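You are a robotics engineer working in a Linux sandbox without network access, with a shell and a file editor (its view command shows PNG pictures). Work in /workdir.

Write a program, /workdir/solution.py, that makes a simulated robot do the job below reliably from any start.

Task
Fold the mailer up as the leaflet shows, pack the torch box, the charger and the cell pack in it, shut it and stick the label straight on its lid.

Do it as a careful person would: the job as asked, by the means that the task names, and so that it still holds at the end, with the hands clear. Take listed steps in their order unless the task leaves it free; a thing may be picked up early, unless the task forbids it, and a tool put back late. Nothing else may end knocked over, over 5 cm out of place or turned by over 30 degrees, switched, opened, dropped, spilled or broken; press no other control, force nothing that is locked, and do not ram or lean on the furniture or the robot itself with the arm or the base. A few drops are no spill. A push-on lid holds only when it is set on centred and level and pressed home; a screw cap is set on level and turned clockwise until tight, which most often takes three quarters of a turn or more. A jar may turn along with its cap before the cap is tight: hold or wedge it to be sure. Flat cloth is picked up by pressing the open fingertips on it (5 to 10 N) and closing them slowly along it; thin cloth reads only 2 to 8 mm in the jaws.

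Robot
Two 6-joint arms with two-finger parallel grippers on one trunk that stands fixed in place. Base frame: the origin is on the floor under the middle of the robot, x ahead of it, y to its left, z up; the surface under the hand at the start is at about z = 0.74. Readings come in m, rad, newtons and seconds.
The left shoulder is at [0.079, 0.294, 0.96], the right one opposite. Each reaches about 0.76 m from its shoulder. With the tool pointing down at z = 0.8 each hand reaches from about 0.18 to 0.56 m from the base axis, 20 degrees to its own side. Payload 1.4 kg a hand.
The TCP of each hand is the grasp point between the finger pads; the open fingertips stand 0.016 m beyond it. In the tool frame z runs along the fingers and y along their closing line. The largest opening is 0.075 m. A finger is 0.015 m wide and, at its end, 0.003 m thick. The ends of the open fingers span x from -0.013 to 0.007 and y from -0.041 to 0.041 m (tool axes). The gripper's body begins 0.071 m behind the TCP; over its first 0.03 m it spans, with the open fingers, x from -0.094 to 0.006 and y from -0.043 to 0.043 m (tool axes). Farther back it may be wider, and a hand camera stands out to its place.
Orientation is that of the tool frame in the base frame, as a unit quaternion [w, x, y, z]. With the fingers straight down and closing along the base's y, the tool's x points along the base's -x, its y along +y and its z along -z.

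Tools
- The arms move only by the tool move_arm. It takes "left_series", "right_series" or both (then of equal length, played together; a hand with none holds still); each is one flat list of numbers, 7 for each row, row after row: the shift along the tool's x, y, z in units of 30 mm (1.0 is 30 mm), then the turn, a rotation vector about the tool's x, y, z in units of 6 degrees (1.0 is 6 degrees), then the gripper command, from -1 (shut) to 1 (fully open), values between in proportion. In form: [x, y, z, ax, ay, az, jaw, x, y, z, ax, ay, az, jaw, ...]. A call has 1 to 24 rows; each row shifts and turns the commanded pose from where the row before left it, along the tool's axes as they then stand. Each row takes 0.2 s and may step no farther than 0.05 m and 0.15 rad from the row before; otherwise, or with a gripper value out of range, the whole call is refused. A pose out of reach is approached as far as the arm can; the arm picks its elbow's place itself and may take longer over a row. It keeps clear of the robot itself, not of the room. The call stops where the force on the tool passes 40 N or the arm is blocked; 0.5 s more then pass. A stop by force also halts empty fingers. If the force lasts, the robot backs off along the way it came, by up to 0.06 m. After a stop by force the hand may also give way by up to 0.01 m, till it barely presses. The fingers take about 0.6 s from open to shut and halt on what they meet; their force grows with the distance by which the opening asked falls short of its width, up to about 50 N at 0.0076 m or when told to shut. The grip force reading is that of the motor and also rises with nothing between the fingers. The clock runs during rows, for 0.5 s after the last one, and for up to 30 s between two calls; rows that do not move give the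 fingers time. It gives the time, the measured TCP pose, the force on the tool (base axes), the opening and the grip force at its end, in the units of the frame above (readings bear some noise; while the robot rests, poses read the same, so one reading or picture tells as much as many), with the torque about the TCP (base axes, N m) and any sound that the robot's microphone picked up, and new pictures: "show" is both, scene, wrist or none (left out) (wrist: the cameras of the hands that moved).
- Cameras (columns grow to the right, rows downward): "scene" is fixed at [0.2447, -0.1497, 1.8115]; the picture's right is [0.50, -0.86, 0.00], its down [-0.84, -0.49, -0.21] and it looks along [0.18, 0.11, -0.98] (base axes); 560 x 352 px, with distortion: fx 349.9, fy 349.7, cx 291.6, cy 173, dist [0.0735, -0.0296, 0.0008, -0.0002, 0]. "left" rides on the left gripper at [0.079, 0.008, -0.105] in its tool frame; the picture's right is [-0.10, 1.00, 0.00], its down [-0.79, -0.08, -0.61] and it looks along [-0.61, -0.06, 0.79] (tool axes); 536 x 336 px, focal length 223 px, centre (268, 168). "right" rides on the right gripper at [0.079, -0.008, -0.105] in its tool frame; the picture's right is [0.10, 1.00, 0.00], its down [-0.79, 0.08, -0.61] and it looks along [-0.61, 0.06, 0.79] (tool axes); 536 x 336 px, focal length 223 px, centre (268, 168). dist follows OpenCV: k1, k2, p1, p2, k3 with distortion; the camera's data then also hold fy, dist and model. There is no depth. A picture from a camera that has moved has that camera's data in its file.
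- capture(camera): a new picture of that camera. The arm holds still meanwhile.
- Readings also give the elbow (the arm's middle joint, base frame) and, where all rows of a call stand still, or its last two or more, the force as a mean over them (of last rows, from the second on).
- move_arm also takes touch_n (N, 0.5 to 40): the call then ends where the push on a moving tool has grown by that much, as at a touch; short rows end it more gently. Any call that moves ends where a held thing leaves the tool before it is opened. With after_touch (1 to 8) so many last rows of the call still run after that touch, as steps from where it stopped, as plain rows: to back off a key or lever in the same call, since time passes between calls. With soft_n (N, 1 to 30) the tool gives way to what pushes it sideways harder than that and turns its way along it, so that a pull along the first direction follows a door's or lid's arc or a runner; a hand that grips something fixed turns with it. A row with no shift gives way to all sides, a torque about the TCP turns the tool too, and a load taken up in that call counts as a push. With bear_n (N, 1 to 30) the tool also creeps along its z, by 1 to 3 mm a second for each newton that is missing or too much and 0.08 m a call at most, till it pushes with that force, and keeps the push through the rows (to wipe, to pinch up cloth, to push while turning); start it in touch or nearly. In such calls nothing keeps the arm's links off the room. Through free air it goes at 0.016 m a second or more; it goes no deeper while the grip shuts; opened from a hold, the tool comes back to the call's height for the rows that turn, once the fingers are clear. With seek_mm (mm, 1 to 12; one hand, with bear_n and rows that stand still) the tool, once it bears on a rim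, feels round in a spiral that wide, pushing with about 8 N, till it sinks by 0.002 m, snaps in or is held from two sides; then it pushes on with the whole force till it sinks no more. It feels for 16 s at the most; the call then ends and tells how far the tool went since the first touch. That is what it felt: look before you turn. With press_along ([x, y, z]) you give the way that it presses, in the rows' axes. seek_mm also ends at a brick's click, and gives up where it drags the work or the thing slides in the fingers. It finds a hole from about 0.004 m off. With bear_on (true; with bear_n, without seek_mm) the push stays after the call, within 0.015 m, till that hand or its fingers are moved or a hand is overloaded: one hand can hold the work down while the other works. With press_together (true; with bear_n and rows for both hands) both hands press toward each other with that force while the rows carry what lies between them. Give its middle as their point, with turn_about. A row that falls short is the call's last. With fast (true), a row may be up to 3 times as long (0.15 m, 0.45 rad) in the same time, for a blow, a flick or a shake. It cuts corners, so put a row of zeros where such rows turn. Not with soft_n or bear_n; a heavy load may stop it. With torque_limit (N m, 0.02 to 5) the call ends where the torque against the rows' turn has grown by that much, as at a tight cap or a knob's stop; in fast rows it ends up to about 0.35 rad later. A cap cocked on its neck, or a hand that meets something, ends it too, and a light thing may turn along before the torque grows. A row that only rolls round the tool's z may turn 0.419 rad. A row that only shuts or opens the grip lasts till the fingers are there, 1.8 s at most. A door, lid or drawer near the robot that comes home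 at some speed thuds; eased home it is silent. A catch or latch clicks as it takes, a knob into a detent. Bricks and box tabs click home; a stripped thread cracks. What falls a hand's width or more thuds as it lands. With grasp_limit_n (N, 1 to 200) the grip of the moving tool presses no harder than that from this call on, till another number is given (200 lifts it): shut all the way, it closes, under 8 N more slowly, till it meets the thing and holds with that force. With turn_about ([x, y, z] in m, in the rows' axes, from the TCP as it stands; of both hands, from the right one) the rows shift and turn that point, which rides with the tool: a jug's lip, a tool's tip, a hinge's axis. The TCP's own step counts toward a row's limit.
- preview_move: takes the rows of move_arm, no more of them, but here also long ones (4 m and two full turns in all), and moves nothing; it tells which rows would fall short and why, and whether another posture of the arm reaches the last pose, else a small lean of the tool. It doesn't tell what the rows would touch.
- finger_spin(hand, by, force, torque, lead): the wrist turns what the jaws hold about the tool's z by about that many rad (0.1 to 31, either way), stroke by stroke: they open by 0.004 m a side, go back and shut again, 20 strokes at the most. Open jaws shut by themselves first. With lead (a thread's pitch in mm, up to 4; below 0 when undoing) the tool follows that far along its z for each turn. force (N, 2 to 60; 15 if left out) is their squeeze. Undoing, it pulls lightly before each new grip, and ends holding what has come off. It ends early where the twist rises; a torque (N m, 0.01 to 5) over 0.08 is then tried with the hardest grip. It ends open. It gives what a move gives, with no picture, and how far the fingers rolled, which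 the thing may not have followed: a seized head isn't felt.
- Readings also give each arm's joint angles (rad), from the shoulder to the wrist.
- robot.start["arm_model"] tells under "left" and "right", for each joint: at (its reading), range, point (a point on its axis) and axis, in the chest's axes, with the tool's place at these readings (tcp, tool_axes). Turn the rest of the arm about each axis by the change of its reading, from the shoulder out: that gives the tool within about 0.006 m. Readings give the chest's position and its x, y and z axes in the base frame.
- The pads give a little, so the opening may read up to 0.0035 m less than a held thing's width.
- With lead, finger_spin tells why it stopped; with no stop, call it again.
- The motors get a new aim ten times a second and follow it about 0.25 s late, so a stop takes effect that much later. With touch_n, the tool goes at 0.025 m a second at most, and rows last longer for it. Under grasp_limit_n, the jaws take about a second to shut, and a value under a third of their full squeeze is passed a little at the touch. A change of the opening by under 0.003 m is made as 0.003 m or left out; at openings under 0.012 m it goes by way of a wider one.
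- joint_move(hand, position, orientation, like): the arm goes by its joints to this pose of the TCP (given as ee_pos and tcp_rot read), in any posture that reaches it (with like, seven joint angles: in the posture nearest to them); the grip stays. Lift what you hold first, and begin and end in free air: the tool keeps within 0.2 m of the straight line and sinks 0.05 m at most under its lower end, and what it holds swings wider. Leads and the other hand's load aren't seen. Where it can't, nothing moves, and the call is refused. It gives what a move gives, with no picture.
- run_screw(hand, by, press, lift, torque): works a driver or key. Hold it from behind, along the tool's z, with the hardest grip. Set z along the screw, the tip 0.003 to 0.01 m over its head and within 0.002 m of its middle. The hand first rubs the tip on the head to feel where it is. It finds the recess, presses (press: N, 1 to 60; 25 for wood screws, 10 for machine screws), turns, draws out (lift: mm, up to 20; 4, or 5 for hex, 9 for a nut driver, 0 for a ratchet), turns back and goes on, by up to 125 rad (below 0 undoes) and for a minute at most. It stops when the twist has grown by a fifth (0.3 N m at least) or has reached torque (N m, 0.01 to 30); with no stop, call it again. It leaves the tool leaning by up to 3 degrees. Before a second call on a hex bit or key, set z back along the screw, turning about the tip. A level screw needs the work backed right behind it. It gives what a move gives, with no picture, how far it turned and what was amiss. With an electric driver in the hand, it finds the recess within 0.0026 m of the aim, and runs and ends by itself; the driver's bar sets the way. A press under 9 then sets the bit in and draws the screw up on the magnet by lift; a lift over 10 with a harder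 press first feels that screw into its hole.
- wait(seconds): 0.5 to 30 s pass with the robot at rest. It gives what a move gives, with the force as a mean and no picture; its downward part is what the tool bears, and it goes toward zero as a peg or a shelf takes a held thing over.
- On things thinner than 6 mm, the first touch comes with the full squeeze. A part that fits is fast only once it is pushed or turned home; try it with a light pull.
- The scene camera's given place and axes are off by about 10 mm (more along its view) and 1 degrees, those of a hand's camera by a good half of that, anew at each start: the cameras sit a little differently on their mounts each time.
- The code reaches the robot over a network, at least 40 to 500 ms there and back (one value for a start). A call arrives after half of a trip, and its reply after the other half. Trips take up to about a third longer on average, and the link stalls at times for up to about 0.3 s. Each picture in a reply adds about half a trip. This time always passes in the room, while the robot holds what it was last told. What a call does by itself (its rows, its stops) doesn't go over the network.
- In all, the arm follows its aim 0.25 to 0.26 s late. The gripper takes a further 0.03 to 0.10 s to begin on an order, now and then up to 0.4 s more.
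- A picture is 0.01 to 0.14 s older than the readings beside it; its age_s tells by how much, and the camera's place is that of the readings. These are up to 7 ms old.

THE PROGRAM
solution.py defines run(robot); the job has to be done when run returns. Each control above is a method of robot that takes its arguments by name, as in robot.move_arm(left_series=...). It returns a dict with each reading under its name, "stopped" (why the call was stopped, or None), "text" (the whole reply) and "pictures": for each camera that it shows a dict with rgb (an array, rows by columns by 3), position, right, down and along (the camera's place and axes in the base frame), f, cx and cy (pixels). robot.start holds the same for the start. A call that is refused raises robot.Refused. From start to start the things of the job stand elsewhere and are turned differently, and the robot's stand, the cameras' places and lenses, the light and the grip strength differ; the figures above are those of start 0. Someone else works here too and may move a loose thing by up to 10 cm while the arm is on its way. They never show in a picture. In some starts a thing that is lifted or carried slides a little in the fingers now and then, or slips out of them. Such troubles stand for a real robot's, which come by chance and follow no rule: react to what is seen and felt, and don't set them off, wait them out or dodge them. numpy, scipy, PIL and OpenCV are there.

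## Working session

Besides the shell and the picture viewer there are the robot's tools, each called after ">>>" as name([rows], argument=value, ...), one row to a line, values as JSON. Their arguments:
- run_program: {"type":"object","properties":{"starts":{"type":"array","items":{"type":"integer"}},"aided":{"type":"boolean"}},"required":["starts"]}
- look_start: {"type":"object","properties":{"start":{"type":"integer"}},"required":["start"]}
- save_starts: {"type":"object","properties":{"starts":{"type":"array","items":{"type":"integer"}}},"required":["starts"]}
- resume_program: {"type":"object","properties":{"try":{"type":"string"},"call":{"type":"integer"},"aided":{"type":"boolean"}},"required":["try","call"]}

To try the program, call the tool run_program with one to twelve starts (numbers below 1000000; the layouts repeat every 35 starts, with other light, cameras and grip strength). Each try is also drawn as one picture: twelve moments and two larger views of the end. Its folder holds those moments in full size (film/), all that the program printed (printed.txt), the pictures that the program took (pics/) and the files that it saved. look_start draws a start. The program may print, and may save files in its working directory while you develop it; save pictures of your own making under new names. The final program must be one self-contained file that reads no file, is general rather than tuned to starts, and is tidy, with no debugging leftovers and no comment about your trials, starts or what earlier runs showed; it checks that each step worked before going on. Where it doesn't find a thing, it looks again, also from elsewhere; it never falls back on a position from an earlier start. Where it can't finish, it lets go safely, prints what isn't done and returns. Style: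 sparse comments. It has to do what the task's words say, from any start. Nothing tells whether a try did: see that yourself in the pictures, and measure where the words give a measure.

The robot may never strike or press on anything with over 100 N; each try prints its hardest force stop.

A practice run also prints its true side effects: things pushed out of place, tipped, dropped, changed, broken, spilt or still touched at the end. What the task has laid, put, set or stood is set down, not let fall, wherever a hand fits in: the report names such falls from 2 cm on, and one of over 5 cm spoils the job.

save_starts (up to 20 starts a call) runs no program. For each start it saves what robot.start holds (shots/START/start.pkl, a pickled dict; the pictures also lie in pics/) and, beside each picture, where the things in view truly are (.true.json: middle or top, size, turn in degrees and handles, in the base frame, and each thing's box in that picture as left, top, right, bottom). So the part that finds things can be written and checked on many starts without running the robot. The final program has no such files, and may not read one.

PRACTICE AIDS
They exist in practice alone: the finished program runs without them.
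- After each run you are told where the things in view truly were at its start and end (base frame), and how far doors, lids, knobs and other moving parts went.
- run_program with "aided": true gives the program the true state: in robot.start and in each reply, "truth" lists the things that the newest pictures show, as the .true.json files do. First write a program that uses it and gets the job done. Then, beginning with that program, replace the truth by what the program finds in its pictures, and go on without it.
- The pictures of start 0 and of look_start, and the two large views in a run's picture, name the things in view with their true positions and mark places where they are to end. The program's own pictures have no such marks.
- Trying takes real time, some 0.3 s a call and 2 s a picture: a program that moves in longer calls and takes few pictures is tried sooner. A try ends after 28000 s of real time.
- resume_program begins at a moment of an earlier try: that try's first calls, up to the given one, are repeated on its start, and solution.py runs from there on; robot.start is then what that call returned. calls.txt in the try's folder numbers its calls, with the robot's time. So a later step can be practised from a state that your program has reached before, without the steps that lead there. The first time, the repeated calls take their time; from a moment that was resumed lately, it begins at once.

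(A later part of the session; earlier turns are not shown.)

```bash
cd /workdir && cat see.py world.py
```

```text
SLOTS = [np.array(box(87.5, 93, 19, 45)) * [a, b] / 1000 for a in (-1, 1) for b in (-1, 1)]


def rim(spacing=0.007):
    """Points along the panels' edges: place, way out, panel, and whether they border a slot."""
    out = []
    loops = [(k, PANELS[name][3][:, :2], 1) for k, name in enumerate(NAMES)] + [(0, slot, -1) for slot in SLOTS]
    for k, loop, sign in loops:
        for a, b in zip(loop, np.roll(loop, -1, 0)):
            n, normal = int(norm(b - a) / spacing), unit([b[1] - a[1], a[0] - b[0], 0])
            normal *= sign * np.sign(normal[:2] @ (a - loop.mean(0)))
            out += [[*(a + (b - a) * (i + 0.5) / n), 0.0015, *normal, k, sign < 0] for i in range(n)]
    out = np.array(out)
    return out[:, :3], out[:, 3:6], out[:, 6].astype(int), out[:, 7] > 0


def lineage(name):
    return [name] + lineage(PANELS[name][0]) if name else []


RIM, RIM_OUT, RIM_PANEL, RIM_SLOT = rim()
CARRIES = np.array([[hinge in lineage(name) for hinge in NAMES] for name in NAMES])
WINDING = np.sign(np.cross(CORNERS, np.roll(CORNERS, -1, 1))[..., 2].sum(1))
HINGE_POINTS, HINGE_AXES = (np.array([panel[k] for panel in PANELS.values()]) for k in (1, 2))


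def turned(F, v):
    return np.einsum('nij,nj->ni', F[:, :3, :3], v)


def strike(G, rays, which=slice(None)):
    """The depth at which each ray meets each panel; G holds the panels' frames as the camera sees them."""
    G = G[which]
    V = CORNERS[which] @ G[:, :3, :3].transpose(0, 2, 1) + G[:, None, :3, 3]
    height = (V[:, 0] * G[:, :3, 2]).sum(1)
    sides = np.cross(V, np.roll(V, -1, 1)) * (np.sign(height) * WINDING[which])[:, None, None]
    inside = (np.float32(sides.reshape(-1, 3)) @ rays.T).reshape(len(G), 8, -1).min(1) >= 0
    return np.where(inside, np.float32(height[:, None]) / (np.float32(G[:, :3, 2]) @ rays.T + 1e-9), np.inf)


def colour_cast(picture):
    """log(red / blue) of grey things."""
    rgb = cv2.GaussianBlur(np.float32(picture['rgb']) + 1, (0, 0), 1.5)
    hue = np.log(rgb[..., 0] / rgb[..., 2])[rgb.mean(2) > 70]
    low = np.percentile(hue, 15)
    return np.median(hue[(hue > low - 0.1) & (hue < low + 0.17)])


def pose_of(picture):
    U, _, V = np.linalg.svd(np.c_[picture['right'], picture['down'], picture['along']])
    return frame(picture['position'], U @ V)


class Shot:
    """A picture whose camera stands at T; `arms` are balls that may hide things in it."""

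    def __init__(self, picture, T, cast, arms=()):
        self.T, self.rgb, self.cast, self.far = T, np.float32(picture['rgb']) + 1, cast, T[2, 3] > 1.4
        self.f, self.centre = vec(picture['f'], picture.get('fy', picture['f'])), vec(picture['cx'], picture['cy']) - 0.5
        self.dist = vec(*picture.get('dist', [0] * 5))
        self.soft = cv2.GaussianBlur(self.rgb, (0, 0), 0.8)
        self.light = self.rgb.mean(2)
        self.tan = self.rgb[..., 0] - self.rgb[..., 2] * np.float32(np.exp(cast))
        self.hue = np.log(self.soft[..., 0] / self.soft[..., 2]) - np.float32(cast)
        self.card = np.float32((self.hue > 0.22) & (self.hue < 0.8) & (self.light > 20))
        self.arms = np.zeros(self.light.shape, np.uint8)
        for ball in arms:
            c = apply(inv(T), ball[:3])
            if c[2] > 2.2 * ball[3] and norm(c[:2]) < 1.6 * c[2]:
                cv2.circle(self.arms, tuple(int(v) for v in self.pixel(c)), int(self.f[0] * (ball[3] + 0.003) / c[2]) + 1, 1, -1)
        dark = np.uint8(self.soft.mean(2) < 0.55 * np.percentile(self.light, 60)) * (self.card == 0)
        self.hidden = np.float32(cv2.morphologyEx(dark, cv2.MORPH_OPEN, np.ones((5, 5))) | self.arms) * (1 - self.card)

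    def pixel(self, c):
        x = c[..., :2] / np.maximum(c[..., 2:], 0.005)
        k1, k2, p1, p2, _ = self.dist
        r, a, b = np.minimum((x * x).sum(-1, keepdims=True), 2), x[..., :1], x[..., 1:]
        skew = np.concatenate([2 * p1 * a * b + p2 * (r + 2 * a * a), p1 * (r + 2 * b * b) + 2 * p2 * a * b], -1)
        return (x * (1 + k1 * r + k2 * r * r) + skew) * self.f + self.centre

    def project(self, X):
        return self.pixel(apply(inv(self.T), X))

    def rays(self, px):
        K = vec([self.f[0], 0, self.centre[0]], [0, self.f[1], self.centre[1]], [0, 0, 1])
        x = cv2.undistortPoints(np.reshape(px, (-1, 1, 2)).astype(float), K, self.dist)[:, 0]
        return np.float32(np.c_[x, np.ones(len(x))])

    def ground(self, px, z):
        """Where pixels meet the level z."""
        d = self.rays(px) @ self.T[:3, :3].T
        return self.T[:3, 3] + d * ((z - self.T[2, 3]) / np.minimum(d[:, 2:], -0.02))

    def sample(self, image, px, outside=np.nan):
        px = np.float32(px).reshape(len(px), -1, 2)
        return cv2.remap(np.float32(image), px, None, cv2.INTER_LINEAR, borderValue=outside)

    def grid(self, F):
        """Rays round the mailer: whether each shows card (1), something else (-1) or an arm (0), and how bright."""
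        size = np.array(self.light.shape[::-1])
        px = np.clip(self.project(np.vstack([apply(T, c) for T, c in zip(F, CORNERS)])), 0, size - 1)
        low, high = px.min(0), px.max(0)
        low, high = np.maximum(low - 0.3 * (high - low) - 10, 0), np.minimum(high + 0.3 * (high - low) + 10, size - 1)
        step = max(2, int(np.sqrt(np.prod(high - low) / 4500)))
        px = np.mgrid[int(low[0]):int(high[0]):step, int(low[1]):int(high[1]):step].reshape(2, -1)
        vote = cv2.blur(2 * self.card - 1 + self.hidden, (step, step))[px[1], px[0]]
        keep = (np.abs(vote) > 0.05) | (np.arange(len(vote)) == 0)
        return self.rays(px.T[keep]), vote[keep], np.log(cv2.blur(self.light, (step, step))[px[1], px[0]][keep])

    def edges(self, G):
        """The rim points in view: panel, place, pixel, normal in the picture, and whether no card lies behind."""
        P = G[RIM_PANEL]
        X, out, up = turned(P, RIM) + P[:, :3, 3], turned(P, RIM_OUT), P[:, :3, 2]
        facing = -(up * X).sum(1) / norm(X, axis=1)
        X = X + up * (0.0015 * np.sign(facing) * np.where((out * X).sum(1) < 0, 0.5, 1))[:, None]
        px, size = self.pixel(X), np.array(self.light.shape[::-1])
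        i = np.flatnonzero((np.abs(facing) > 0.12) & (X[:, 2] > 0.03) & (px > 4).all(1) & (px < size - 5).all(1))
        if not len(i):
            return i, X[i], px[i], px[i], i > 0
        X, out, up, px, panel = X[i], out[i], up[i], px[i], RIM_PANEL[i]
        along = self.pixel(X + 0.001 * np.cross(up, out)) - px
        normal = along[:, ::-1] * [1, -1] / norm(along, axis=1, keepdims=True)
        normal *= np.sign((normal * (self.pixel(X + 0.001 * out) - px)).sum(1, keepdims=True))
        inner, outer = (strike(G, self.rays(px + normal * s)) for s in (-2, 3))
        free = np.isinf(outer.min(0)) | RIM_SLOT[i]
        behind = G[outer.argmin(0)]
        apart = np.abs(((X - behind[:, :3, 3]) * behind[:, :3, 2]).sum(1) - 0.0015) > 0.008
        creased = np.abs((behind[:, :3, 2] * up).sum(1)) < 0.9
        keep = (inner.argmin(0) == panel) & np.isfinite(inner.min(0)) & (free | (apart | creased) & (outer.min(0) > X[:, 2] - 0.008))
        return panel[keep], X[keep], px[keep], normal[keep], free[keep]

    def seek(self, px, normal, free, span):
        """How far along its normal each edge lies in the picture, and how much to trust that."""
        s = np.arange(-span - 5, span + 5.1, 0.5)
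        line = px[:, None] + s[:, None] * normal[:, None]
        beside = normal[:, None, ::-1] * [1, -1]
        tan, light = (sum(self.sample(image, line + k * beside) for k in (-1, 0, 1)) / 3 for image in (self.tan, self.light))
        card, clear = self.sample(self.card, line, 0), 1 - self.sample(self.hidden, line, 1)

        def at(a, k):
            return a[:, 10 + k:a.shape[1] - 10 + k]
        outline = (at(tan, -3) - at(tan, 3)) / (0.38 * at(light, -6)) * at(card, -5) * at(clear, 6) * at(clear, 10)
        outline *= at(tan, 5) < 0.6 * at(tan, -5)
        shade = 2 * np.abs(np.log(at(light, -3) / at(light, 3))) * at(card, -6) * at(card, 8)
        strength = np.nan_to_num(np.where(free[:, None], outline, shade))
        peak = (strength[:, 1:-1] >= strength[:, :-2]) & (strength[:, 1:-1] >= strength[:, 2:])
        score = np.minimum(strength[:, 1:-1], 0.6) * peak * np.exp(-0.7 * (s[11:-11] / span) ** 2)
        j, n = score.argmax(1) + 1, np.arange(len(px))
        a, b, c = strength[n, j - 1], strength[n, j], strength[n, j + 1]
        trust = np.where(free, b > 0.4, 0.3 * (b > 0.22)) * (score.max(1) > 0)
        return s[j + 10] + 0.25 * (a - c) / np.minimum(a - 2 * b + c, -1e-6), trust


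class Fit:
    """Fits the mailer to pictures. Unknowns: its shift and turn, each hinge (rad), and each camera's twist."""
    SIZE = 3 + len(NAMES)

    def __init__(self, shots, M, angles, doubt):
        self.shots, self.M0, self.doubt = shots, M, doubt
        self.angles0 = np.array([angles.get(name, 0) for name in NAMES])
        self.x = np.zeros(len(doubt))
        self.grids = [shot.grid(frames(M, angles)) for shot in shots]

    def mailer(self, x=None):
        x = self.x if x is None else x
        return self.M0 @ flat(*x[:3], 0), dict(zip(NAMES, self.angles0 + deg(x[3:self.SIZE])))

    def views(self, x):
        F = frames(*self.mailer(x))
        return [inv(shot.T @ twist(t)) @ F for shot, t in zip(self.shots, x[self.SIZE:].reshape(-1, 6))]

    def likeness(self, depths):
        """Card is to be covered, and each panel evenly lit."""
        total = 0
        for depth, (_, vote, light) in zip(depths, self.grids):
            hit = np.isfinite(depth.min(0))
            on = hit & (vote > 0.7)
            panel, light = depth[:, on].argmin(0), light[on]
            mean = np.bincount(panel, light, len(NAMES)) / np.maximum(np.bincount(panel, None, len(NAMES)), 1)
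            total += vote[hit].sum() - 0.6 * np.minimum((light - mean[panel]) ** 2 / 0.09, 1).sum()
        return total

    def scan(self, k, scale):
        """Tries one unknown over its range."""
        moved = CARRIES[:, k - 3] if 3 <= k < self.SIZE else slice(None)
        depths = [strike(G, grid[0]) for G, grid in zip(self.views(self.x), self.grids)]
        best = (-np.inf, 0)
        for value in self.x[k] + np.linspace(-2.4, 2.4, 13) * scale * self.doubt[k]:
            x = np.where(np.arange(len(self.x)) == k, value, self.x)
            for depth, G, grid in zip(depths, self.views(x), self.grids):
                depth[moved] = strike(G, grid[0], moved)
            best = max(best, (self.likeness(depths) - 2 * (value / self.doubt[k]) ** 2, value))
        self.x[k] = best[1]

    def refine(self, span):
        """One Gauss-Newton round on the edges found within `span` pixels."""
        rows, offsets, trusts, self.support = [], [], [], []
        for n, (shot, G) in enumerate(zip(self.shots, self.views(self.x))):
            panel, X, px, normal, free = shot.edges(G)
            if not len(panel):
                continue
            offset, trust = shot.seek(px, normal, free, span)
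            slope = np.stack([((shot.pixel(X + 1e-4 * e) - px) * normal).sum(1) for e in np.eye(3)], 1) / 1e-4
            moment = np.cross(X, slope)
            M = inv(shot.T @ twist(self.x[self.SIZE + 6 * n:])) @ self.mailer()[0]
            axes = np.vstack([M[:3, 2], turned(G, HINGE_AXES)])
            points = np.vstack([M[:3, 3], turned(G, HINGE_POINTS) + G[:, :3, 3]])
            J = np.zeros((len(X), len(self.x)))
            J[:, :2] = slope @ M[:3, :2]
            J[:, 2:self.SIZE] = moment @ axes.T + slope @ np.cross(points, axes).T
            J[:, 3:self.SIZE] *= CARRIES[panel]
            J[:, self.SIZE + 6 * n:][:, :6] = -np.c_[slope, moment]
            rows.append(J), offsets.append(offset), trusts.append(trust)
            self.support.append(((trust == 1) & (np.abs(offset) < 1.5))[free & (shot.sample(shot.hidden, px + 4 * normal)[:, 0] < 0.1)])
        prior = np.diag(np.maximum(self.doubt, 1e-6) ** -2.)
        self.H, step = 0 * prior, np.zeros(len(self.x))
        if rows:
            J, offset, trust = np.vstack(rows), np.concatenate(offsets), np.concatenate(trusts)
            for width in np.geomspace(span / 2, max(0.5, span / 5), 6):
                weight = 0.25 * trust / (1 + ((offset - J @ step) / width) ** 2) ** 2 / width ** 2
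                self.H = J.T @ (J * weight[:, None])
                step = np.linalg.solve(self.H + prior, J.T @ (weight * offset) - prior @ self.x)
        self.x += step
        self.error = np.sqrt(np.diag(np.linalg.inv(self.H + prior)))

    def solve(self):
        coarse = np.r_[0.003, 0.003, 0.02, [0.08] * len(NAMES), ([0.1] * 3 + [0.03] * 3) * len(self.shots)]
        for scale in (1, 0.5, 0.25):
            for k in np.flatnonzero(self.doubt * scale > coarse / 2):
                self.scan(k, scale)
        for span in (12, 8, 5, 3, 3):
            self.refine(span)
        support = np.concatenate(self.support + [np.zeros(1)])
        self.found, self.quality = support.sum(), support.mean()
        return self


def slab(width, length, *heights):
    return [(a * width / 2000, b * length / 2000, z / 1000) for a in (-1, 1) for b in (-1, 1) for z in heights]


SHAPE = {'torch box': vec(*slab(40, 72, 0, 26)), 'cell pack': vec(*slab(36, 52, 0, 24)),
         'charger': vec(*slab(32, 80, 9), *slab(26, 78, 22)), 'label': vec(*slab(95, 95, 0))}
WAYS = np.c_[np.cos(np.arange(24) * np.pi / 12), np.sin(np.arange(24) * np.pi / 12)]


def colour_mask(shot, name):
    if name == 'torch box':
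        return (shot.hue < -0.25) & (shot.light > 25)
    if name == 'cell pack':
        blue = np.where((shot.hue > 0.45) & (shot.light > 25), shot.soft[..., 2] * np.exp(shot.cast / 2) / shot.soft[..., 1], 1)
        _, labels = cv2.connectedComponents(np.uint8(blue < (0.57 if shot.far else 0.68)))
        return np.isin(labels, labels[blue < 0.55]) & (labels > 0)
    light = np.where(shot.hidden > 0, np.median(shot.light[shot.hidden == 0]), shot.light)
    small = np.uint8(np.minimum(cv2.resize(light, None, fx=0.25, fy=0.25, interpolation=cv2.INTER_AREA), 255))
    ground = cv2.resize(cv2.medianBlur(small, 21 if shot.far else 45), light.shape[::-1])
    return (shot.light > (1.17 if name == 'charger' else 1.23) * ground) & (np.abs(shot.hue) < 0.2) & (shot.arms == 0)


def patches(mask, reach):
    """The pixels of each group of marks; single specks are left out."""
    _, labels, stats, _ = cv2.connectedComponentsWithStats(np.uint8(mask))
    mask = mask & (stats[labels, cv2.CC_STAT_AREA] > 3)
    _, labels, stats, _ = cv2.connectedComponentsWithStats(cv2.dilate(np.uint8(mask), np.ones((reach, reach))))
    return [np.argwhere((labels == k) & mask)[:, ::-1] for k in np.flatnonzero(stats[:, cv2.CC_STAT_AREA] > 50)[1:]]


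def sightings(shot, name, level, far_end):
    """Each patch that may be the thing, standing at `level`: its misfit (m) and place, best first."""
    shape, found, (rows, columns) = SHAPE[name], [], shot.light.shape
    top = shape[shape[:, 2] == shape[:, 2].max()]
    ahead = shot.ground(np.mgrid[1:rows:2, 1:columns:2][::-1].reshape(2, -1).T, level)[:, 0]
    beyond = cv2.resize(np.uint8(ahead > far_end).reshape(rows // 2, -1), (columns, rows)) * (name in ('charger', 'label'))
    for patch in patches(colour_mask(shot, name) & (beyond == 0), 2 if shot.far or name == 'label' else 5):
        px = np.float32(cv2.convexHull(np.int32(patch))[:, 0])
        (x, y), sides, _ = cv2.minAreaRect(np.float32(shot.ground(px, level + shape[:, 2].mean())[:, :2]))
        if not (0.6 < max(sides) / np.ptp(shape[:, 1]) < 2.2 and min(sides) > 0.5 * np.ptp(shape[:, 0]) and 0.15 < x < far_end and abs(y) < 0.66):
            continue
        extent = px @ WAYS.T
        ends = px[extent.argmax(0)]
        clear = shot.sample(shot.arms | beyond, ends + 3 * WAYS, 1)[:, 0] < 0.5
        if clear.sum() < 13:
            continue

        def misfit(p):
            off, lit = ((shot.project(apply(flat(*p[:3], level), s)) @ WAYS.T).max(0) + p[3] - extent.max(0) for s in (shape, top))
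            if name == 'charger':
                off = 0.15 * off + 0.85 * np.clip(0, lit, off)
            return np.r_[np.where(clear, off, np.minimum(off, 0)), 1.5 * (p[3] + 0.4)]
        best = min((least_squares(misfit, [x, y, yaw, 0], x_scale=[0.001, 0.001, 0.03, 1], loss='soft_l1', max_nfev=15)
                    for yaw in (0, 1, 2)), key=lambda o: o.cost)
        P = flat(*best.x[:3], level)
        found.append((np.sqrt(np.mean(best.fun ** 2)) * apply(inv(shot.T), P[:3, 3])[2] / shot.f[0], P))
    return sorted(found, key=lambda f: f[0])


SIZE = {'torch box': (0.04, 0.072, 0.026), 'charger': (0.032, 0.08, 0.022), 'cell pack': (0.036, 0.052, 0.024),
        'feeder': (0.12, 0.142, 0.078), 'leaflet': (0.4, 2, 0.3)}
ITEMS = ('torch box', 'charger', 'cell pack')


def aside(hand, z=0.95):
    return frame([0.31, 0.36 * SIDE[hand], z], DOWN)


class Room(Rig):
    """Knows where things are, and leads the arms round them."""

    def __init__(self, robot):
        super().__init__(robot)
        self.M, self.angle, self.things, self.level, self.wall = None, {}, {}, TABLE + 0.085, -0.5
        self.load, self.girth = {h: np.zeros((0, 4)) for h in HANDS}, {h: 0 for h in HANDS}

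    def arm(self, hand, T, jaw):
        return np.vstack([placed(T, self.load[hand]), body(hand, T, jaw)])

    def room(self, hand, poses, jaw):
        """For each pose, the least room between the arm and anything else."""
        balls = np.array([self.arm(hand, T, jaw) for T in poses])
        mate = OTHER[hand]
        gaps = [gap(balls, self.arm(mate, self.pose(mate), self.jaw[mate])), *((balls[..., 1:3] - balls[..., 3:]).min(1) - [self.wall, self.level]).T]
        if self.M is not None:
            gaps.append(card_gap(balls[:, :-3], self.M, self.angle).min(axis=(1, 2)))
        gaps += [block_gap(balls, P, SIZE[name]).min(-1) for name, P in self.things.items()]
        return np.min(gaps, axis=0)

    def route(self, hand, goal, jaw, margin):
        """By how much the best way to the goal misses the margin, and its poses."""
        start = self.cmd[hand]
        ends = self.room(hand, [start, goal], jaw)
        slack = min(0.004, self.reach(hand, goal), self.reach(hand, start))

        def lay(stops):
            q = [ik(hand, T)[0] for T in stops]
            path = []
            for a, b, T in zip(q, q[1:], stops[1:]):
                n = int(np.abs(b - a).max() / 0.09) + 1
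                path += [fk(hand, a + (b - a) * i / n) for i in range(1, n)] + [T]
            return path

        def shortfall(path):
            away = np.array([[spread(T, E) for T in path] for E in (start, goal)])
            need = np.minimum(margin, (ends[:, None] + 0.2 * away).min(0) - 0.003)
            return max(0, (need - self.room(hand, path, jaw)).max(), 3 * (slack - min(self.reach(hand, T) for T in path)))

        def steps_off(E, room):
            lifts = [vec(-x, y * SIDE[hand], z) for x in (0, 0.05) for y in (0, 0.08, 0.16) for z in (0, 0.05, 0.11)][1:]
            offers = [frame(d) @ E for d in lifts] + [E @ frame(-EZ * 0.07)]
            return [[]] + [[T] for T in offers if self.reach(hand, T) > 0.005 and self.room(hand, [T], jaw)[0] > min(margin, room + 0.008)]

        direct = lay([start, goal])
        best = (shortfall(direct), direct)
        if best[0] > 0:
            leave, come = steps_off(start, ends[0]), steps_off(goal, ends[1])
            between = [[], [aside(hand, 0.88)], [aside(hand, 0.96)]]
            ways = [[start, *a, *m, *b, goal] for a in leave for b in come for m in between]
            q = {id(T): ik(hand, T)[0] for way in leave + come + between + [[start, goal]] for T in way}
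            ways.sort(key=lambda way: sum(norm((q[id(a)] - q[id(b)]) * [2, 2, 2, 1, 1, 0.5]) for a, b in zip(way, way[1:])))
            for way in ways[1:10] + ways[10::max(1, len(ways) // 50)]:
                path = lay(way)
                best = min(best, (shortfall(path), path), key=lambda b: b[0])
                if best[0] == 0:
                    break
        return best

    def check_load(self, hand):
        if self.girth[hand] and self.width(hand) < self.girth[hand] - 0.012:
            raise Slipped

    def travel_both(self, left, right):
        """Each is a pose and an opening."""
        if gap(body(L, *left), body(R, self.pose(R))) < 0.07:
            self.travel(R, aside(R), exact=False)
        self.travel(L, *left)
        self.travel(R, *right)

    def travel(self, hand, goal, jaw=None, exact=True):
        """Through free air to the goal; there the command is matched to the pose again."""
        jaw = self.jaw[hand] if jaw is None else jaw
        for margin in (0.025, 0.045, 0.07):
            miss, path = self.route(hand, goal, max(jaw, self.jaw[hand]), margin)
            if miss > 0.002: self.say('ROUTE', hand, miss)  #d
            self.go(hand, [(T, jaw) for T in path], step=0.04, turn=0.14, rest=1, tries=1)
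            self.check_load(hand)
            if not self.stopped and spread(self.pose(hand), goal) < 0.04:
                break
            self.cmd[hand] = self.pose(hand)
        else:
            raise Stuck(f'the {hand} arm cannot get through')
        if exact and spread(self.pose(hand), goal) > 0.002:
            self.cmd[hand] = self.pose(hand)
            self.go(hand, goal, step=0.01, rest=1)
```

```bash
cd /workdir && cat eyes.py hands.py
```

```text
CAMERAS = ('scene', 'left', 'right')
FLAW_MEAN = vec(*[0] * 9, 0.009, -0.011, 0, *[0] * 6)
FLAW_DOUBT = vec(*[0.03] * 6, *[0.003] * 3, *[0.008] * 3, *[0.007] * 3, *[0.012] * 3)
LABEL_OFFSET = 0.0235
LABEL_ON_FEEDER = frame([0, -LABEL_OFFSET, 0.075])
PLAN_STEP = 0.004
PLAN = np.mgrid[0.05:1.0:PLAN_STEP, -0.7:0.75:PLAN_STEP].transpose(1, 2, 0)


def untwist(T):
    return np.r_[T[:3, 3], rotvec(T[:3, :3])]


class Eyes(Room):
    """Calibrates the arms and cameras on the flat blank, and finds things."""

    def __init__(self, robot):
        super().__init__(robot)
        self.cast = {c: colour_cast(self.picture(c)) for c in CAMERAS}
        self.mount = {h: inv(self.reading(h)) @ pose_of(self.picture(h)) for h in HANDS}
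        self.tweak = {c: np.zeros(6) for c in CAMERAS}
        self.bare, self.foot, self.mirages, self.holder = np.zeros(PLAN.shape[:2], bool), 0.7, [], None

    def picture(self, camera):
        if camera not in self.pictures:
            self.pictures[camera] = self.robot.capture(camera=camera)['pictures'][camera]
        return self.pictures[camera]

    def eye(self, camera, given):
        """Where a camera truly is."""
        if camera in HANDS:
            given = self.truly(camera, given @ inv(self.mount[camera])) @ self.mount[camera]
        return given @ twist(self.tweak[camera])

    def shot(self, camera):
        arms = []
        for h in HANDS:
            balls = body(h, self.pose(h), self.width(h))
            upper = [[*(shoulder(h) + s * (balls[-1, :3] - shoulder(h))), 0.045] for s in np.linspace(0, 1, 6)]
            arms += [*balls[:2 * len(FINGER_BALLS)]] if h == camera else [*balls, *upper]
        picture = self.picture(camera)
        return Shot(picture, self.eye(camera, pose_of(picture)), self.cast[camera], arms)

    def plan_view(self, shot, image, outside=0):
        """A picture laid out on the table's grid."""
        X = np.dstack([PLAN, np.full(PLAN.shape[:2], TABLE)])
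        return shot.sample(image, np.where(apply(inv(shot.T), X)[..., 2:] > 0.02, shot.project(X), -9), outside)

    def find_blank(self):
        """Searches the whole table for the flat blank."""
        shot = self.shot('scene')
        votes = self.plan_view(shot, 2 * shot.card - 1 + shot.hidden)
        offers = []
        for yaw in rad(np.arange(0, 360, 5)):
            mask = np.zeros((161, 161), np.float32)
            for outline in OUTLINES:
                cv2.fillConvexPoly(mask, np.int32(np.round(outline @ rot(EZ * yaw)[1::-1, :2].T / PLAN_STEP + 80)), 1)
            _, score, _, (j, i) = cv2.minMaxLoc(cv2.filter2D(votes, -1, mask, borderType=cv2.BORDER_CONSTANT))
            offers.append((score / mask.sum(), *PLAN[i, j], yaw))
        score, *place = max(offers)
        fit = Fit([shot], flat(*place), {}, np.r_[0.003, 0.003, 0.02, np.zeros(len(NAMES) + 6)]).solve()
        self.say('blank', score, fit.found, fit.quality)  #d
        if score < 0.3:
            raise Stuck('the flat mailer is not in view')
        self.M, self.angle = fit.mailer()

    def find_leaflet(self):
        shot = self.shot('scene')
        light = self.plan_view(shot, shot.light * (1 - shot.arms))
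        level = np.median(light[(light > 0) & (np.abs(PLAN - [0.55, 0.1]) < [0.12, 0.5]).all(-1)])
        bright = np.uint8((light > 1.3 * level) & (np.abs(PLAN - [0.72, 0.08]) < [0.15, 0.45]).all(-1))
        bright = cv2.morphologyEx(cv2.morphologyEx(bright, cv2.MORPH_OPEN, np.ones((2, 2))), cv2.MORPH_CLOSE, np.ones((5, 5)))
        n, labels, stats, _ = cv2.connectedComponentsWithStats(bright)
        boards = [k for k in range(1, n) if stats[k, cv2.CC_STAT_WIDTH] * PLAN_STEP > 0.25]
        if boards:
            board = labels == max(boards, key=lambda k: stats[k, cv2.CC_STAT_AREA])
            self.foot = np.percentile(PLAN[board.argmax(0)[board.any(0)], 0, 0], 25)
        self.things['leaflet'] = flat(self.foot + SIZE['leaflet'][0] / 2, 0, 0)

    def tour(self, hand, seed, count=12):
        """Poses that show the blank to a hand's camera and differ in all joints."""
        rng = np.random.default_rng(seed)
        corners, offers = apply(self.M, CORNERS.reshape(-1, 3)), []
        for _ in range(20000):
            place = rng.uniform([0.27, -0.15, 0.85], [0.52, 0.45, 0.98]) * [1, SIDE[hand], 1]
            T = frame(place, ori(-SIDE[hand] * rng.uniform(-40, 110), rng.uniform(-10, 55), rng.uniform(-60, 60)))
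            eye = T @ self.mount[hand]
            c = apply(inv(eye), corners)
            if (eye[0, 3] > 0.22 and (np.abs(c[:, :2]) < c[:, 2:] * [1.1, 0.7]).all(1).mean() > 0.5
                    and self.reach(hand, T) > 0.035 and self.room(hand, [T], 0.075)[0] > 0.02):
                offers.append((ik(hand, T)[0] * [2, 2, 2, 1, 1, 0.7], T))
                if len(offers) == 150:
                    break
        chosen = offers[:1]
        while len(chosen) < min(count, len(offers)):
            chosen.append(max(offers, key=lambda a: min(norm(a[0] - b[0]) for b in chosen)))
        q = chosen[0][0]
        while chosen:
            q, T = chosen.pop(int(np.argmin([norm(a[0] - q) for a in chosen])))
            yield T

    def sight(self, hand, T):
        """Measures where a hand's camera is, against the blank."""
        self.travel(hand, T, 0.075, exact=False)
        shot = self.shot(hand)
        fit = Fit([shot], self.M, {}, np.r_[np.zeros(Fit.SIZE), [0.02] * 3, [0.06] * 3]).solve()
        self.say('sight', fit.found, fit.quality, quiet=True)  #d
        if fit.quality < 0.68 or fit.found < 50:
            return []
        scatter = np.linalg.inv(fit.H[-6:, -6:] + 100 * np.eye(6)) + np.diag([0.0008 ** 2] * 3 + [0.003 ** 2] * 3)
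        return [(hand, pose_of(self.picture(hand)), shot.T @ twist(fit.x[-6:]), np.linalg.cholesky(np.linalg.inv(scatter)).T)]

    def calibrate(self):
        views = []
        for seed in range(5):
            for hand in HANDS:
                if sum(view[0] == hand for view in views) < 9:
                    for T in self.tour(hand, seed):
                        views += self.sight(hand, T)
                    self.stand_off(hand)
                    before = self.M
                    self.find_blank()
                    if spread(before, self.M) > 0.003:
                        views = []
                    else:
                        self.M = before
            if all(sum(view[0] == hand for view in views) >= 9 for hand in HANDS):
                break
        else:
            raise Stuck('the hand cameras do not see the blank well enough')

        def misfit(z):
            for hand, part in zip(HANDS, z[3:].reshape(2, 18)):
                flaws = FLAW_MEAN * np.where(np.arange(18) == 9, SIDE[hand], 1) + FLAW_DOUBT * part
                self.flaws[hand], self.tweak[hand] = flaws[:12], flaws[12:]
            D = self.M @ flat(*z[:3] * 0.03, 0) @ inv(self.M)
            return np.concatenate([W @ untwist(inv(D @ T) @ self.eye(hand, given)) for hand, given, T, W in views] + [z])
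        z = least_squares(misfit, least_squares(misfit, np.zeros(39), max_nfev=3).x, loss='soft_l1', f_scale=2, ftol=1e-3).x
        residual = misfit(z)
        self.say('calibrated', len(views), residual[:-39].std(), *[deg(self.flaws[h][:6]) for h in HANDS])  #d
        self.M = self.M @ flat(*z[:3] * 0.03, 0)
        self.cmd = {h: self.pose(h) for h in HANDS}
        self.tweak['scene'] = Fit([self.shot('scene')], self.M, {}, np.r_[np.zeros(Fit.SIZE), [0.01] * 3, [0.017] * 3]).solve().x[-6:]

    def note_table(self):
        """Adds what the scene picture shows of the bare table."""
        shot = self.shot('scene')
        light, hue = self.plan_view(shot, shot.soft.mean(2) * (1 - shot.arms)), self.plan_view(shot, shot.hue)
        level = np.median(light[(light > 0) & (np.abs(PLAN - [0.5, 0]) < [0.15, 0.45]).all(-1)])
        shade = np.log(np.maximum(light, 1) / level)
        even = cv2.morphologyEx(shade, cv2.MORPH_GRADIENT, np.ones((3, 3))) < 0.16
        self.bare |= even & (np.abs(shade) < 0.4) & (np.abs(hue) < 0.16) | (self.plan_view(shot, shot.card) > 0.5)

    def spot(self, name, cameras, within=1):
        """Where the pictures of this moment show a thing, if they do, within some way of where it was."""
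        offers = []
        for camera in cameras:
            shot = self.shot(camera)
            for misfit, P in sightings(shot, *(('label', TABLE + 0.075) if name == 'feeder' else (name, TABLE)), self.foot - 0.006):
                if name == 'feeder':
                    P = flat(*P[:2, 3], (heading(P) + np.pi / 4) % (np.pi / 2) - 0.75 * np.pi) @ frame(EY * LABEL_OFFSET)
                if name != 'feeder' and block_gap(vec([*P[:2, 3], TABLE + 0.01, 0]), self.things['feeder'], SIZE['feeder'])[0] < 0:
                    continue
                away = norm(P[:2, 3] - self.things[name][:2, 3]) if name in self.things else 0.05
                doubts = sum(k == name and norm(P[:2, 3] - p) < 0.04 for k, p in self.mirages)
                if away < within and misfit < np.interp(away, [0.02, 0.04, 0.14, 0.2], [0.0045, 0.0028, 0.0028, 0.002]):
                    offers.append((misfit + 0.01 * min(away, 0.3) + 0.002 * norm(shot.T[:3, 3] - P[:3, 3]) + 0.002 * doubts, P))
        return min(offers, key=lambda o: o[0])[1] if offers else None

    def stand_off(self, hand):
        if hand != self.holder and not len(self.load[hand]) and spread(self.cmd[hand], aside(hand)) > 0.01:
            self.travel(hand, aside(hand), exact=False)

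    def find(self, name):
        """Looks for a thing, from other places too if need be."""
        side = 1 if name in ('torch box', 'charger') else -1
        if name in self.things:
            side = np.sign(self.things[name][1, 3])
        views = [(y, turn) for way in (side, -side) for y, turn in way * vec([0.36, 0], [0.12, 30], [0.4, -40], [0.02, -20])]
        for k, (y, turn) in enumerate([(0, 0)] + views):
            hand = 'left' if y > 0 else 'right'
            if y and hand != self.holder and not len(self.load[hand]):
                if abs(y) < 0.2:
                    self.stand_off(OTHER[hand])
                self.travel(hand, frame([0.33, y, 0.96], ori(turn, 10)), 0.075, exact=False)
            P = self.spot(name, ('scene', hand) if y else CAMERAS, 0.15 if k < 2 else 1)
            if P is not None:
                self.say('found', name, P, self.off(name, P))  #d
                self.things[name] = P
                self.wall = min(self.wall, P[1, 3] - 0.11)
                return P
            self.record('miss', CAMERAS, name=name)  #d
        raise Stuck(f'the {name} is nowhere to be seen')

    def survey(self):
        for hand in HANDS:
            self.stand_off(hand)
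        self.find_blank()
        self.find_leaflet()
        if not self.recall():  #d
            self.calibrate()  #D
        gauge(self)  #d
        self.find_leaflet()
        self.note_table()
        self.travel('left', frame([0.22, 0.54, 0.98], ori(50)), exact=False)
        self.travel('right', frame([0.33, -0.05, 0.96], ori(30)), exact=False)
        self.note_table()
        self.record('survey', CAMERAS)  #d
        for name in ('feeder',) + ITEMS:
            self.find(name)
        self.level = TABLE + 0.005
        for hand in (R, L):
            self.stand_off(hand)

    def look(self, cameras=CAMERAS, shift=6, **expected):
        """Fits the mailer to new pictures. It may have shifted by some mm; for hinges, give (angle, doubt) in degrees."""
        shots = [self.shot(camera) for camera in cameras]
        self.angle.update({name: angle for name, (angle, _) in expected.items()})
        hinges = [rad(expected[name][1] if name in expected else 3 * (abs(self.angle[name]) > 3)) for name in NAMES]
        eyes = [[0.0005] * 3 + [0.001] * 3 if shot.far else [0.0015] * 3 + [0.006] * 3 for shot in shots]
        self.record('look', cameras, shift=shift, expected=expected)  #d
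        fit = Fit(shots, self.M, self.angle, np.r_[vec(1, 1, 7) * shift / 1000, hinges, np.ravel(eyes)]).solve()
        self.M, self.angle = fit.mailer()
        self.judge(fit)  #d
        return fit


FLIP_U, FLIP_Y = np.diag([-1., 1, 1]), np.diag([1., -1, 1])
NOTHING = np.zeros((0, 4))


def raised(T, height):
    return frame(EZ * height) @ T


def grasps(leans, sides=(0,), backs=(90, -90)):
    """The tool's frames on an item that it takes."""
    turns = [ori(back, lean, side) for side in sides for lean in leans for back in backs]
    return [frame(vec(0, 0, 0.005) - R @ TIP + R[:, 0] * [1, 1, 0] * 0.004, R) for R in turns]


def span(name, G):
    return SIZE[name][int(abs(G[1, 1]) > 0.7)]


class Hands(Eyes):
    """Moves that are told in the mailer's frame, and the handling of the items."""

    def pushing(self, hand, T, force, point=TIP):
        """The command that pushes from T with `force`, or with as much of it as is within reach."""
        for share in (1, 0.9, 0.8, 0.7, 0.6, 0.4):
            command = forcing(hand, T, share * force, point)
            if self.reach(hand, command) > 0.002:
                break
        return command

    def at(self, hand, u, v, z, turn, finger=0, push=(0, 0, 0), point=None):
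        """Command for a fingertip at (u, v, z) mm that pushes with `push`; given for the left hand, mirrored for the right."""
        p, R, tip, push = vec(u, v, z) / 1000, ori(*turn), TIP + EY * finger / 1000, vec(*push)
        if hand == 'right':
            p, R, tip, push = FLIP_U @ p, FLIP_U @ R @ FLIP_Y, FLIP_Y @ tip, FLIP_U @ push
        T = self.M @ frame(p - R @ tip, R)
        return self.pushing(hand, T, self.M[:3, :3] @ push, tip if point is None else point) if push.any() else T

    def tip(self, hand, finger=0):
        return apply(inv(self.M) @ self.pose(hand), TIP + EY * finger / 1000 * SIDE[hand]) * 1000 * [SIDE[hand], 1, 1]

    def settle(self, hand, T, tries=2):
        """Corrects the command until the measured pose is T."""
        for _ in range(tries):
            if spread(self.pose(hand), T) > 0.0025:
                self.go(hand, self.cmd[hand] @ inv(self.pose(hand)) @ T, step=0.01)

    def fits(self, hand, poses, jaw, skip=None):
        """The least margin of some poses, to the arm's reach and to the things on the table."""
        reach = min(self.reach(hand, T) for T in poses)
        if reach < 0:
            return reach
        balls = np.vstack([body(hand, T, jaw) for T in poses])
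        gaps = [block_gap(balls, P, SIZE[name]).min() for name, P in self.things.items() if name != skip]
        return min(reach, (balls[:, 1] - balls[:, 3]).min() - self.wall, *gaps)

    def best_grasp(self, name, places, offers, hands=HANDS):
        """The margin, hand and grasp that suit an item at all these places."""
        best = (-9, None, None)
        for k, G in enumerate(offers):
            for hand in hands:
                margin = min(self.fits(hand, [raised(P @ G, h) for P in places for h in (0, 0.04)], span(name, G) + 0.025, name), 0.025)
                margin *= 1 - 0.006 * k - max(0, -places[0][1, 3] * SIDE[hand])
                best = max(best, (margin, hand, G), key=lambda b: b[0])
        return best

    def still_there(self, hand, name):
        """Looks at a thing from close by; true if it lies about where it was seen."""
        before = self.things[name]
        self.record('hover', [hand], name=name)  #d
        P = self.spot(name, [hand], 0.14)
        P = self.spot(name, ['scene'], 0.14) if P is None else P
        if P is None:
            self.mirages.append((name, before[:2, 3]))
            self.stand_off(hand)
            self.find(name)
            return False
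        self.things[name] = P if P[:3, 0] @ before[:3, 0] > 0 else P @ flat(0, 0, np.pi, 0)
        self.say('hover', name, P, self.off(name, P))  #d
        return spread(self.things[name], before) < 0.04

    def hover(self, hand, name, T, jaw):
        self.travel(hand, raised(T @ frame(-EZ * 0.05), 0.02), jaw)
        return self.still_there(hand, name)

    def pick(self, hand, name, G):
        """Takes an item; gives the tool's frame on it, or None."""
        size = SIZE[name]
        self.stand_off(OTHER[hand])
        if not self.hover(hand, name, self.things[name] @ G, span(name, G) + 0.028):
            return None
        P = self.things[name]
        self.go(hand, raised(P @ G, 0.03), step=0.015, rest=1)
        again = self.spot(name, [hand], 0.14)
        self.record('hover', [hand], name=name)  #d
        if again is not None and norm(again[:2, 3] - P[:2, 3]) > 0.02:
            self.things[name] = again
            return None
        self.settle(hand, raised(P @ G, 0.03), 1)
        self.go(hand, raised(self.cmd[hand], -0.029), step=0.008, rest=1)
        self.go(hand, (self.cmd[hand], 0), rest=6, grasp_limit_n=12)
        self.say('pick', name, apply(inv(P) @ self.pose(hand), TIP) * 1000, self.width(hand))  #d
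        if not self.holds(hand, span(name, G)):
            self.go(hand, [(self.cmd[hand], 0.075)] * 3 + [raised(self.cmd[hand], 0.06)])
            return None
        held = inv(P) @ self.pose(hand)
        tip, across = apply(held, TIP), np.round(G[:3, 1])
        held = frame(-across * (tip @ across)) @ about(tip, np.cross(held[:3, 1], across)) @ held
        del self.things[name]
        self.girth[hand] = span(name, G)
        self.load[hand] = placed(inv(held), vec(*[[0, y * (size[1] - size[0]) / 2, size[2] / 2, size[0] / 2] for y in (-1, 0, 1)]))
        return held

    def holds(self, hand, width, give=0.008):
        return -give < self.width(hand) - width < 0.004

    def release(self, hand, name, P, rise):
        self.check_load(hand)
        self.go(hand, (self.cmd[hand], self.girth[hand] + 0.01), rest=3)
        self.load[hand], self.girth[hand], self.things[name] = NOTHING, 0, P
        self.go(hand, raised(self.cmd[hand], rise), step=0.02)

    def lift(self, hand):
        self.go(hand, raised(self.cmd[hand], 0.035), step=0.015)
        self.check_load(hand)

    def lose(self, hand, name):
        """An item has slipped out; it lies somewhere under the hand."""
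        T = self.pose(hand)
        self.say('SLIPPED', name, hand, self.true_place(name))  #d
        self.record('slipped', CAMERAS, name=name)  #d
        self.load[hand], self.girth[hand], self.things[name] = NOTHING, 0, flat(*T[:2, 3], heading(T) + np.pi / 2)
        self.go(hand, (raised(T, 0.04), 0.04), step=0.02)

    def drag(self, name):
        """Draws an item that is out of reach toward the robot with a fingertip."""
        P = self.things[name]
        hand = 'left' if P[1, 3] > 0 else 'right'
        inward = unit((shoulder(hand) - P[:3, 3]) * [1, 1, 0])
        offers = [ori(deg(np.arctan2(-inward[1], -inward[0])), lean) for lean in (20, 30, 40, 50, 60)]

        def on(R, way=0, z=0):
            return frame(self.things[name][:3, 3] + inward * (way + 0.005) + EZ * (SIZE[name][2] + z) - R @ TIP, R)
        R = max(offers, key=lambda R: min(self.fits(hand, [on(R), on(R, 0, 0.04)], 0, name), 0.025))
        way = np.clip(norm((shoulder(hand) - P[:3, 3])[:2]) - 0.44, 0.05, 0.15)
        if self.hover(hand, name, on(R), 0.06):
            self.go(hand, [(on(R, 0, 0.03), 0), on(R, 0, 0.012)], step=0.012)
            self.go(hand, [on(R)] + [forcing(hand, on(R, s), -EZ * 4 + inward * 2 * (s > 0), TIP) for s in (0, way)], step=0.008)
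            self.go(hand, raised(self.pose(hand), 0.06), step=0.015)
            self.things[name] = frame(inward * way) @ self.things[name]

    def parking(self, name, keep_out):
        """The nearest free place from which an item can be packed; None if it lies at such a place."""
        P, size = self.things[name], vec(*SIZE[name])
        bare = self.bare.copy()
        for item in ITEMS:
            if item in self.things:
                bare |= block_gap(np.dstack([PLAN, np.full(PLAN.shape, [TABLE, 0.02])]), self.things[item], SIZE[item]) < 0
        bare = cv2.morphologyEx(np.uint8(bare), cv2.MORPH_CLOSE, np.ones((3, 3)))
        space = cv2.distanceTransform(bare, cv2.DIST_L2, 3) * PLAN_STEP
        offers = [(0, P)]
        for x, y in PLAN[::4, ::4][space[::4, ::4] > 0.055]:
            if max(self.foot - 0.46, 0.27) < x < 0.56 and self.wall + 0.1 < y < 0.62 and y * P[1, 3] > 0:
                away = np.arctan2(y - 0.3 * np.sign(y), x - 0.06) - np.pi / 2
                offers += [(0.05 + norm([x, y] - P[:2, 3]) + 0.05 * abs(turn), flat(x, y, away + turn)) for turn in (0, -0.6, 0.6)]
        others = np.vstack([keep_out] + [placed(Q, vec(*[[0, y, 0.02, 0.035] for y in (-0.025, 0.025)]))
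                                         for item, Q in self.things.items() if item in ITEMS and item != name])
        best = (-1, P)
        for _, Q in sorted(offers, key=lambda o: o[0]):
            near = others[norm(others[:, :2] - Q[:2, 3], axis=1) < 0.15]
            margin = min([*block_gap(near, Q, size), 0.02])
            if margin > best[0]:
                margin = min(margin, self.best_grasp(name, [Q], grasps([35, 30]), ['left' if Q[1, 3] > 0 else 'right'])[0])
                best = max(best, (margin + 0.011 * (Q is P), Q), key=lambda b: b[0])
            if best[0] > 0.0175:
                break
        self.say('parking', name, best[0], best[1])  #d
        return None if best[1] is P else best[1]

    def park(self, name, keep_out):
        """Sets an item where it is out of the way and well to take."""
        for _ in range(8):
            Q = self.parking(name, keep_out)
            if Q is None:
                return
            P, offers = self.things[name], grasps((20, 35, 5, -10, 50), (0, 10, -10), (90, -90, 0, 180)[:4 if SIZE[name][1] < 0.06 else 2])
            margin, hand, G, Q = max(((*self.best_grasp(name, [P, end], offers), end) for end in (Q, Q @ flat(0, 0, np.pi, 0))), key=lambda b: b[0])
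            self.say('grasp', hand, margin)  #d
            if margin < 0.004 and norm((P[:3, 3] - shoulder('left' if P[1, 3] > 0 else 'right'))[:2]) > 0.48:
                self.drag(name)
            else:
                held = self.pick(hand, name, G)
                if held is not None:
                    try:
                        self.lift(hand)
                        self.travel(hand, raised(Q @ held, 0.035))
                        self.go(hand, raised(Q @ held, -0.002), step=0.007, rest=1)
                        self.release(hand, name, Q, 0.05)
                    except Slipped:
                        self.lose(hand, name)
            self.stand_off(hand)
            self.find(name)
        raise Stuck(f'the {name} could not be set aside')
```

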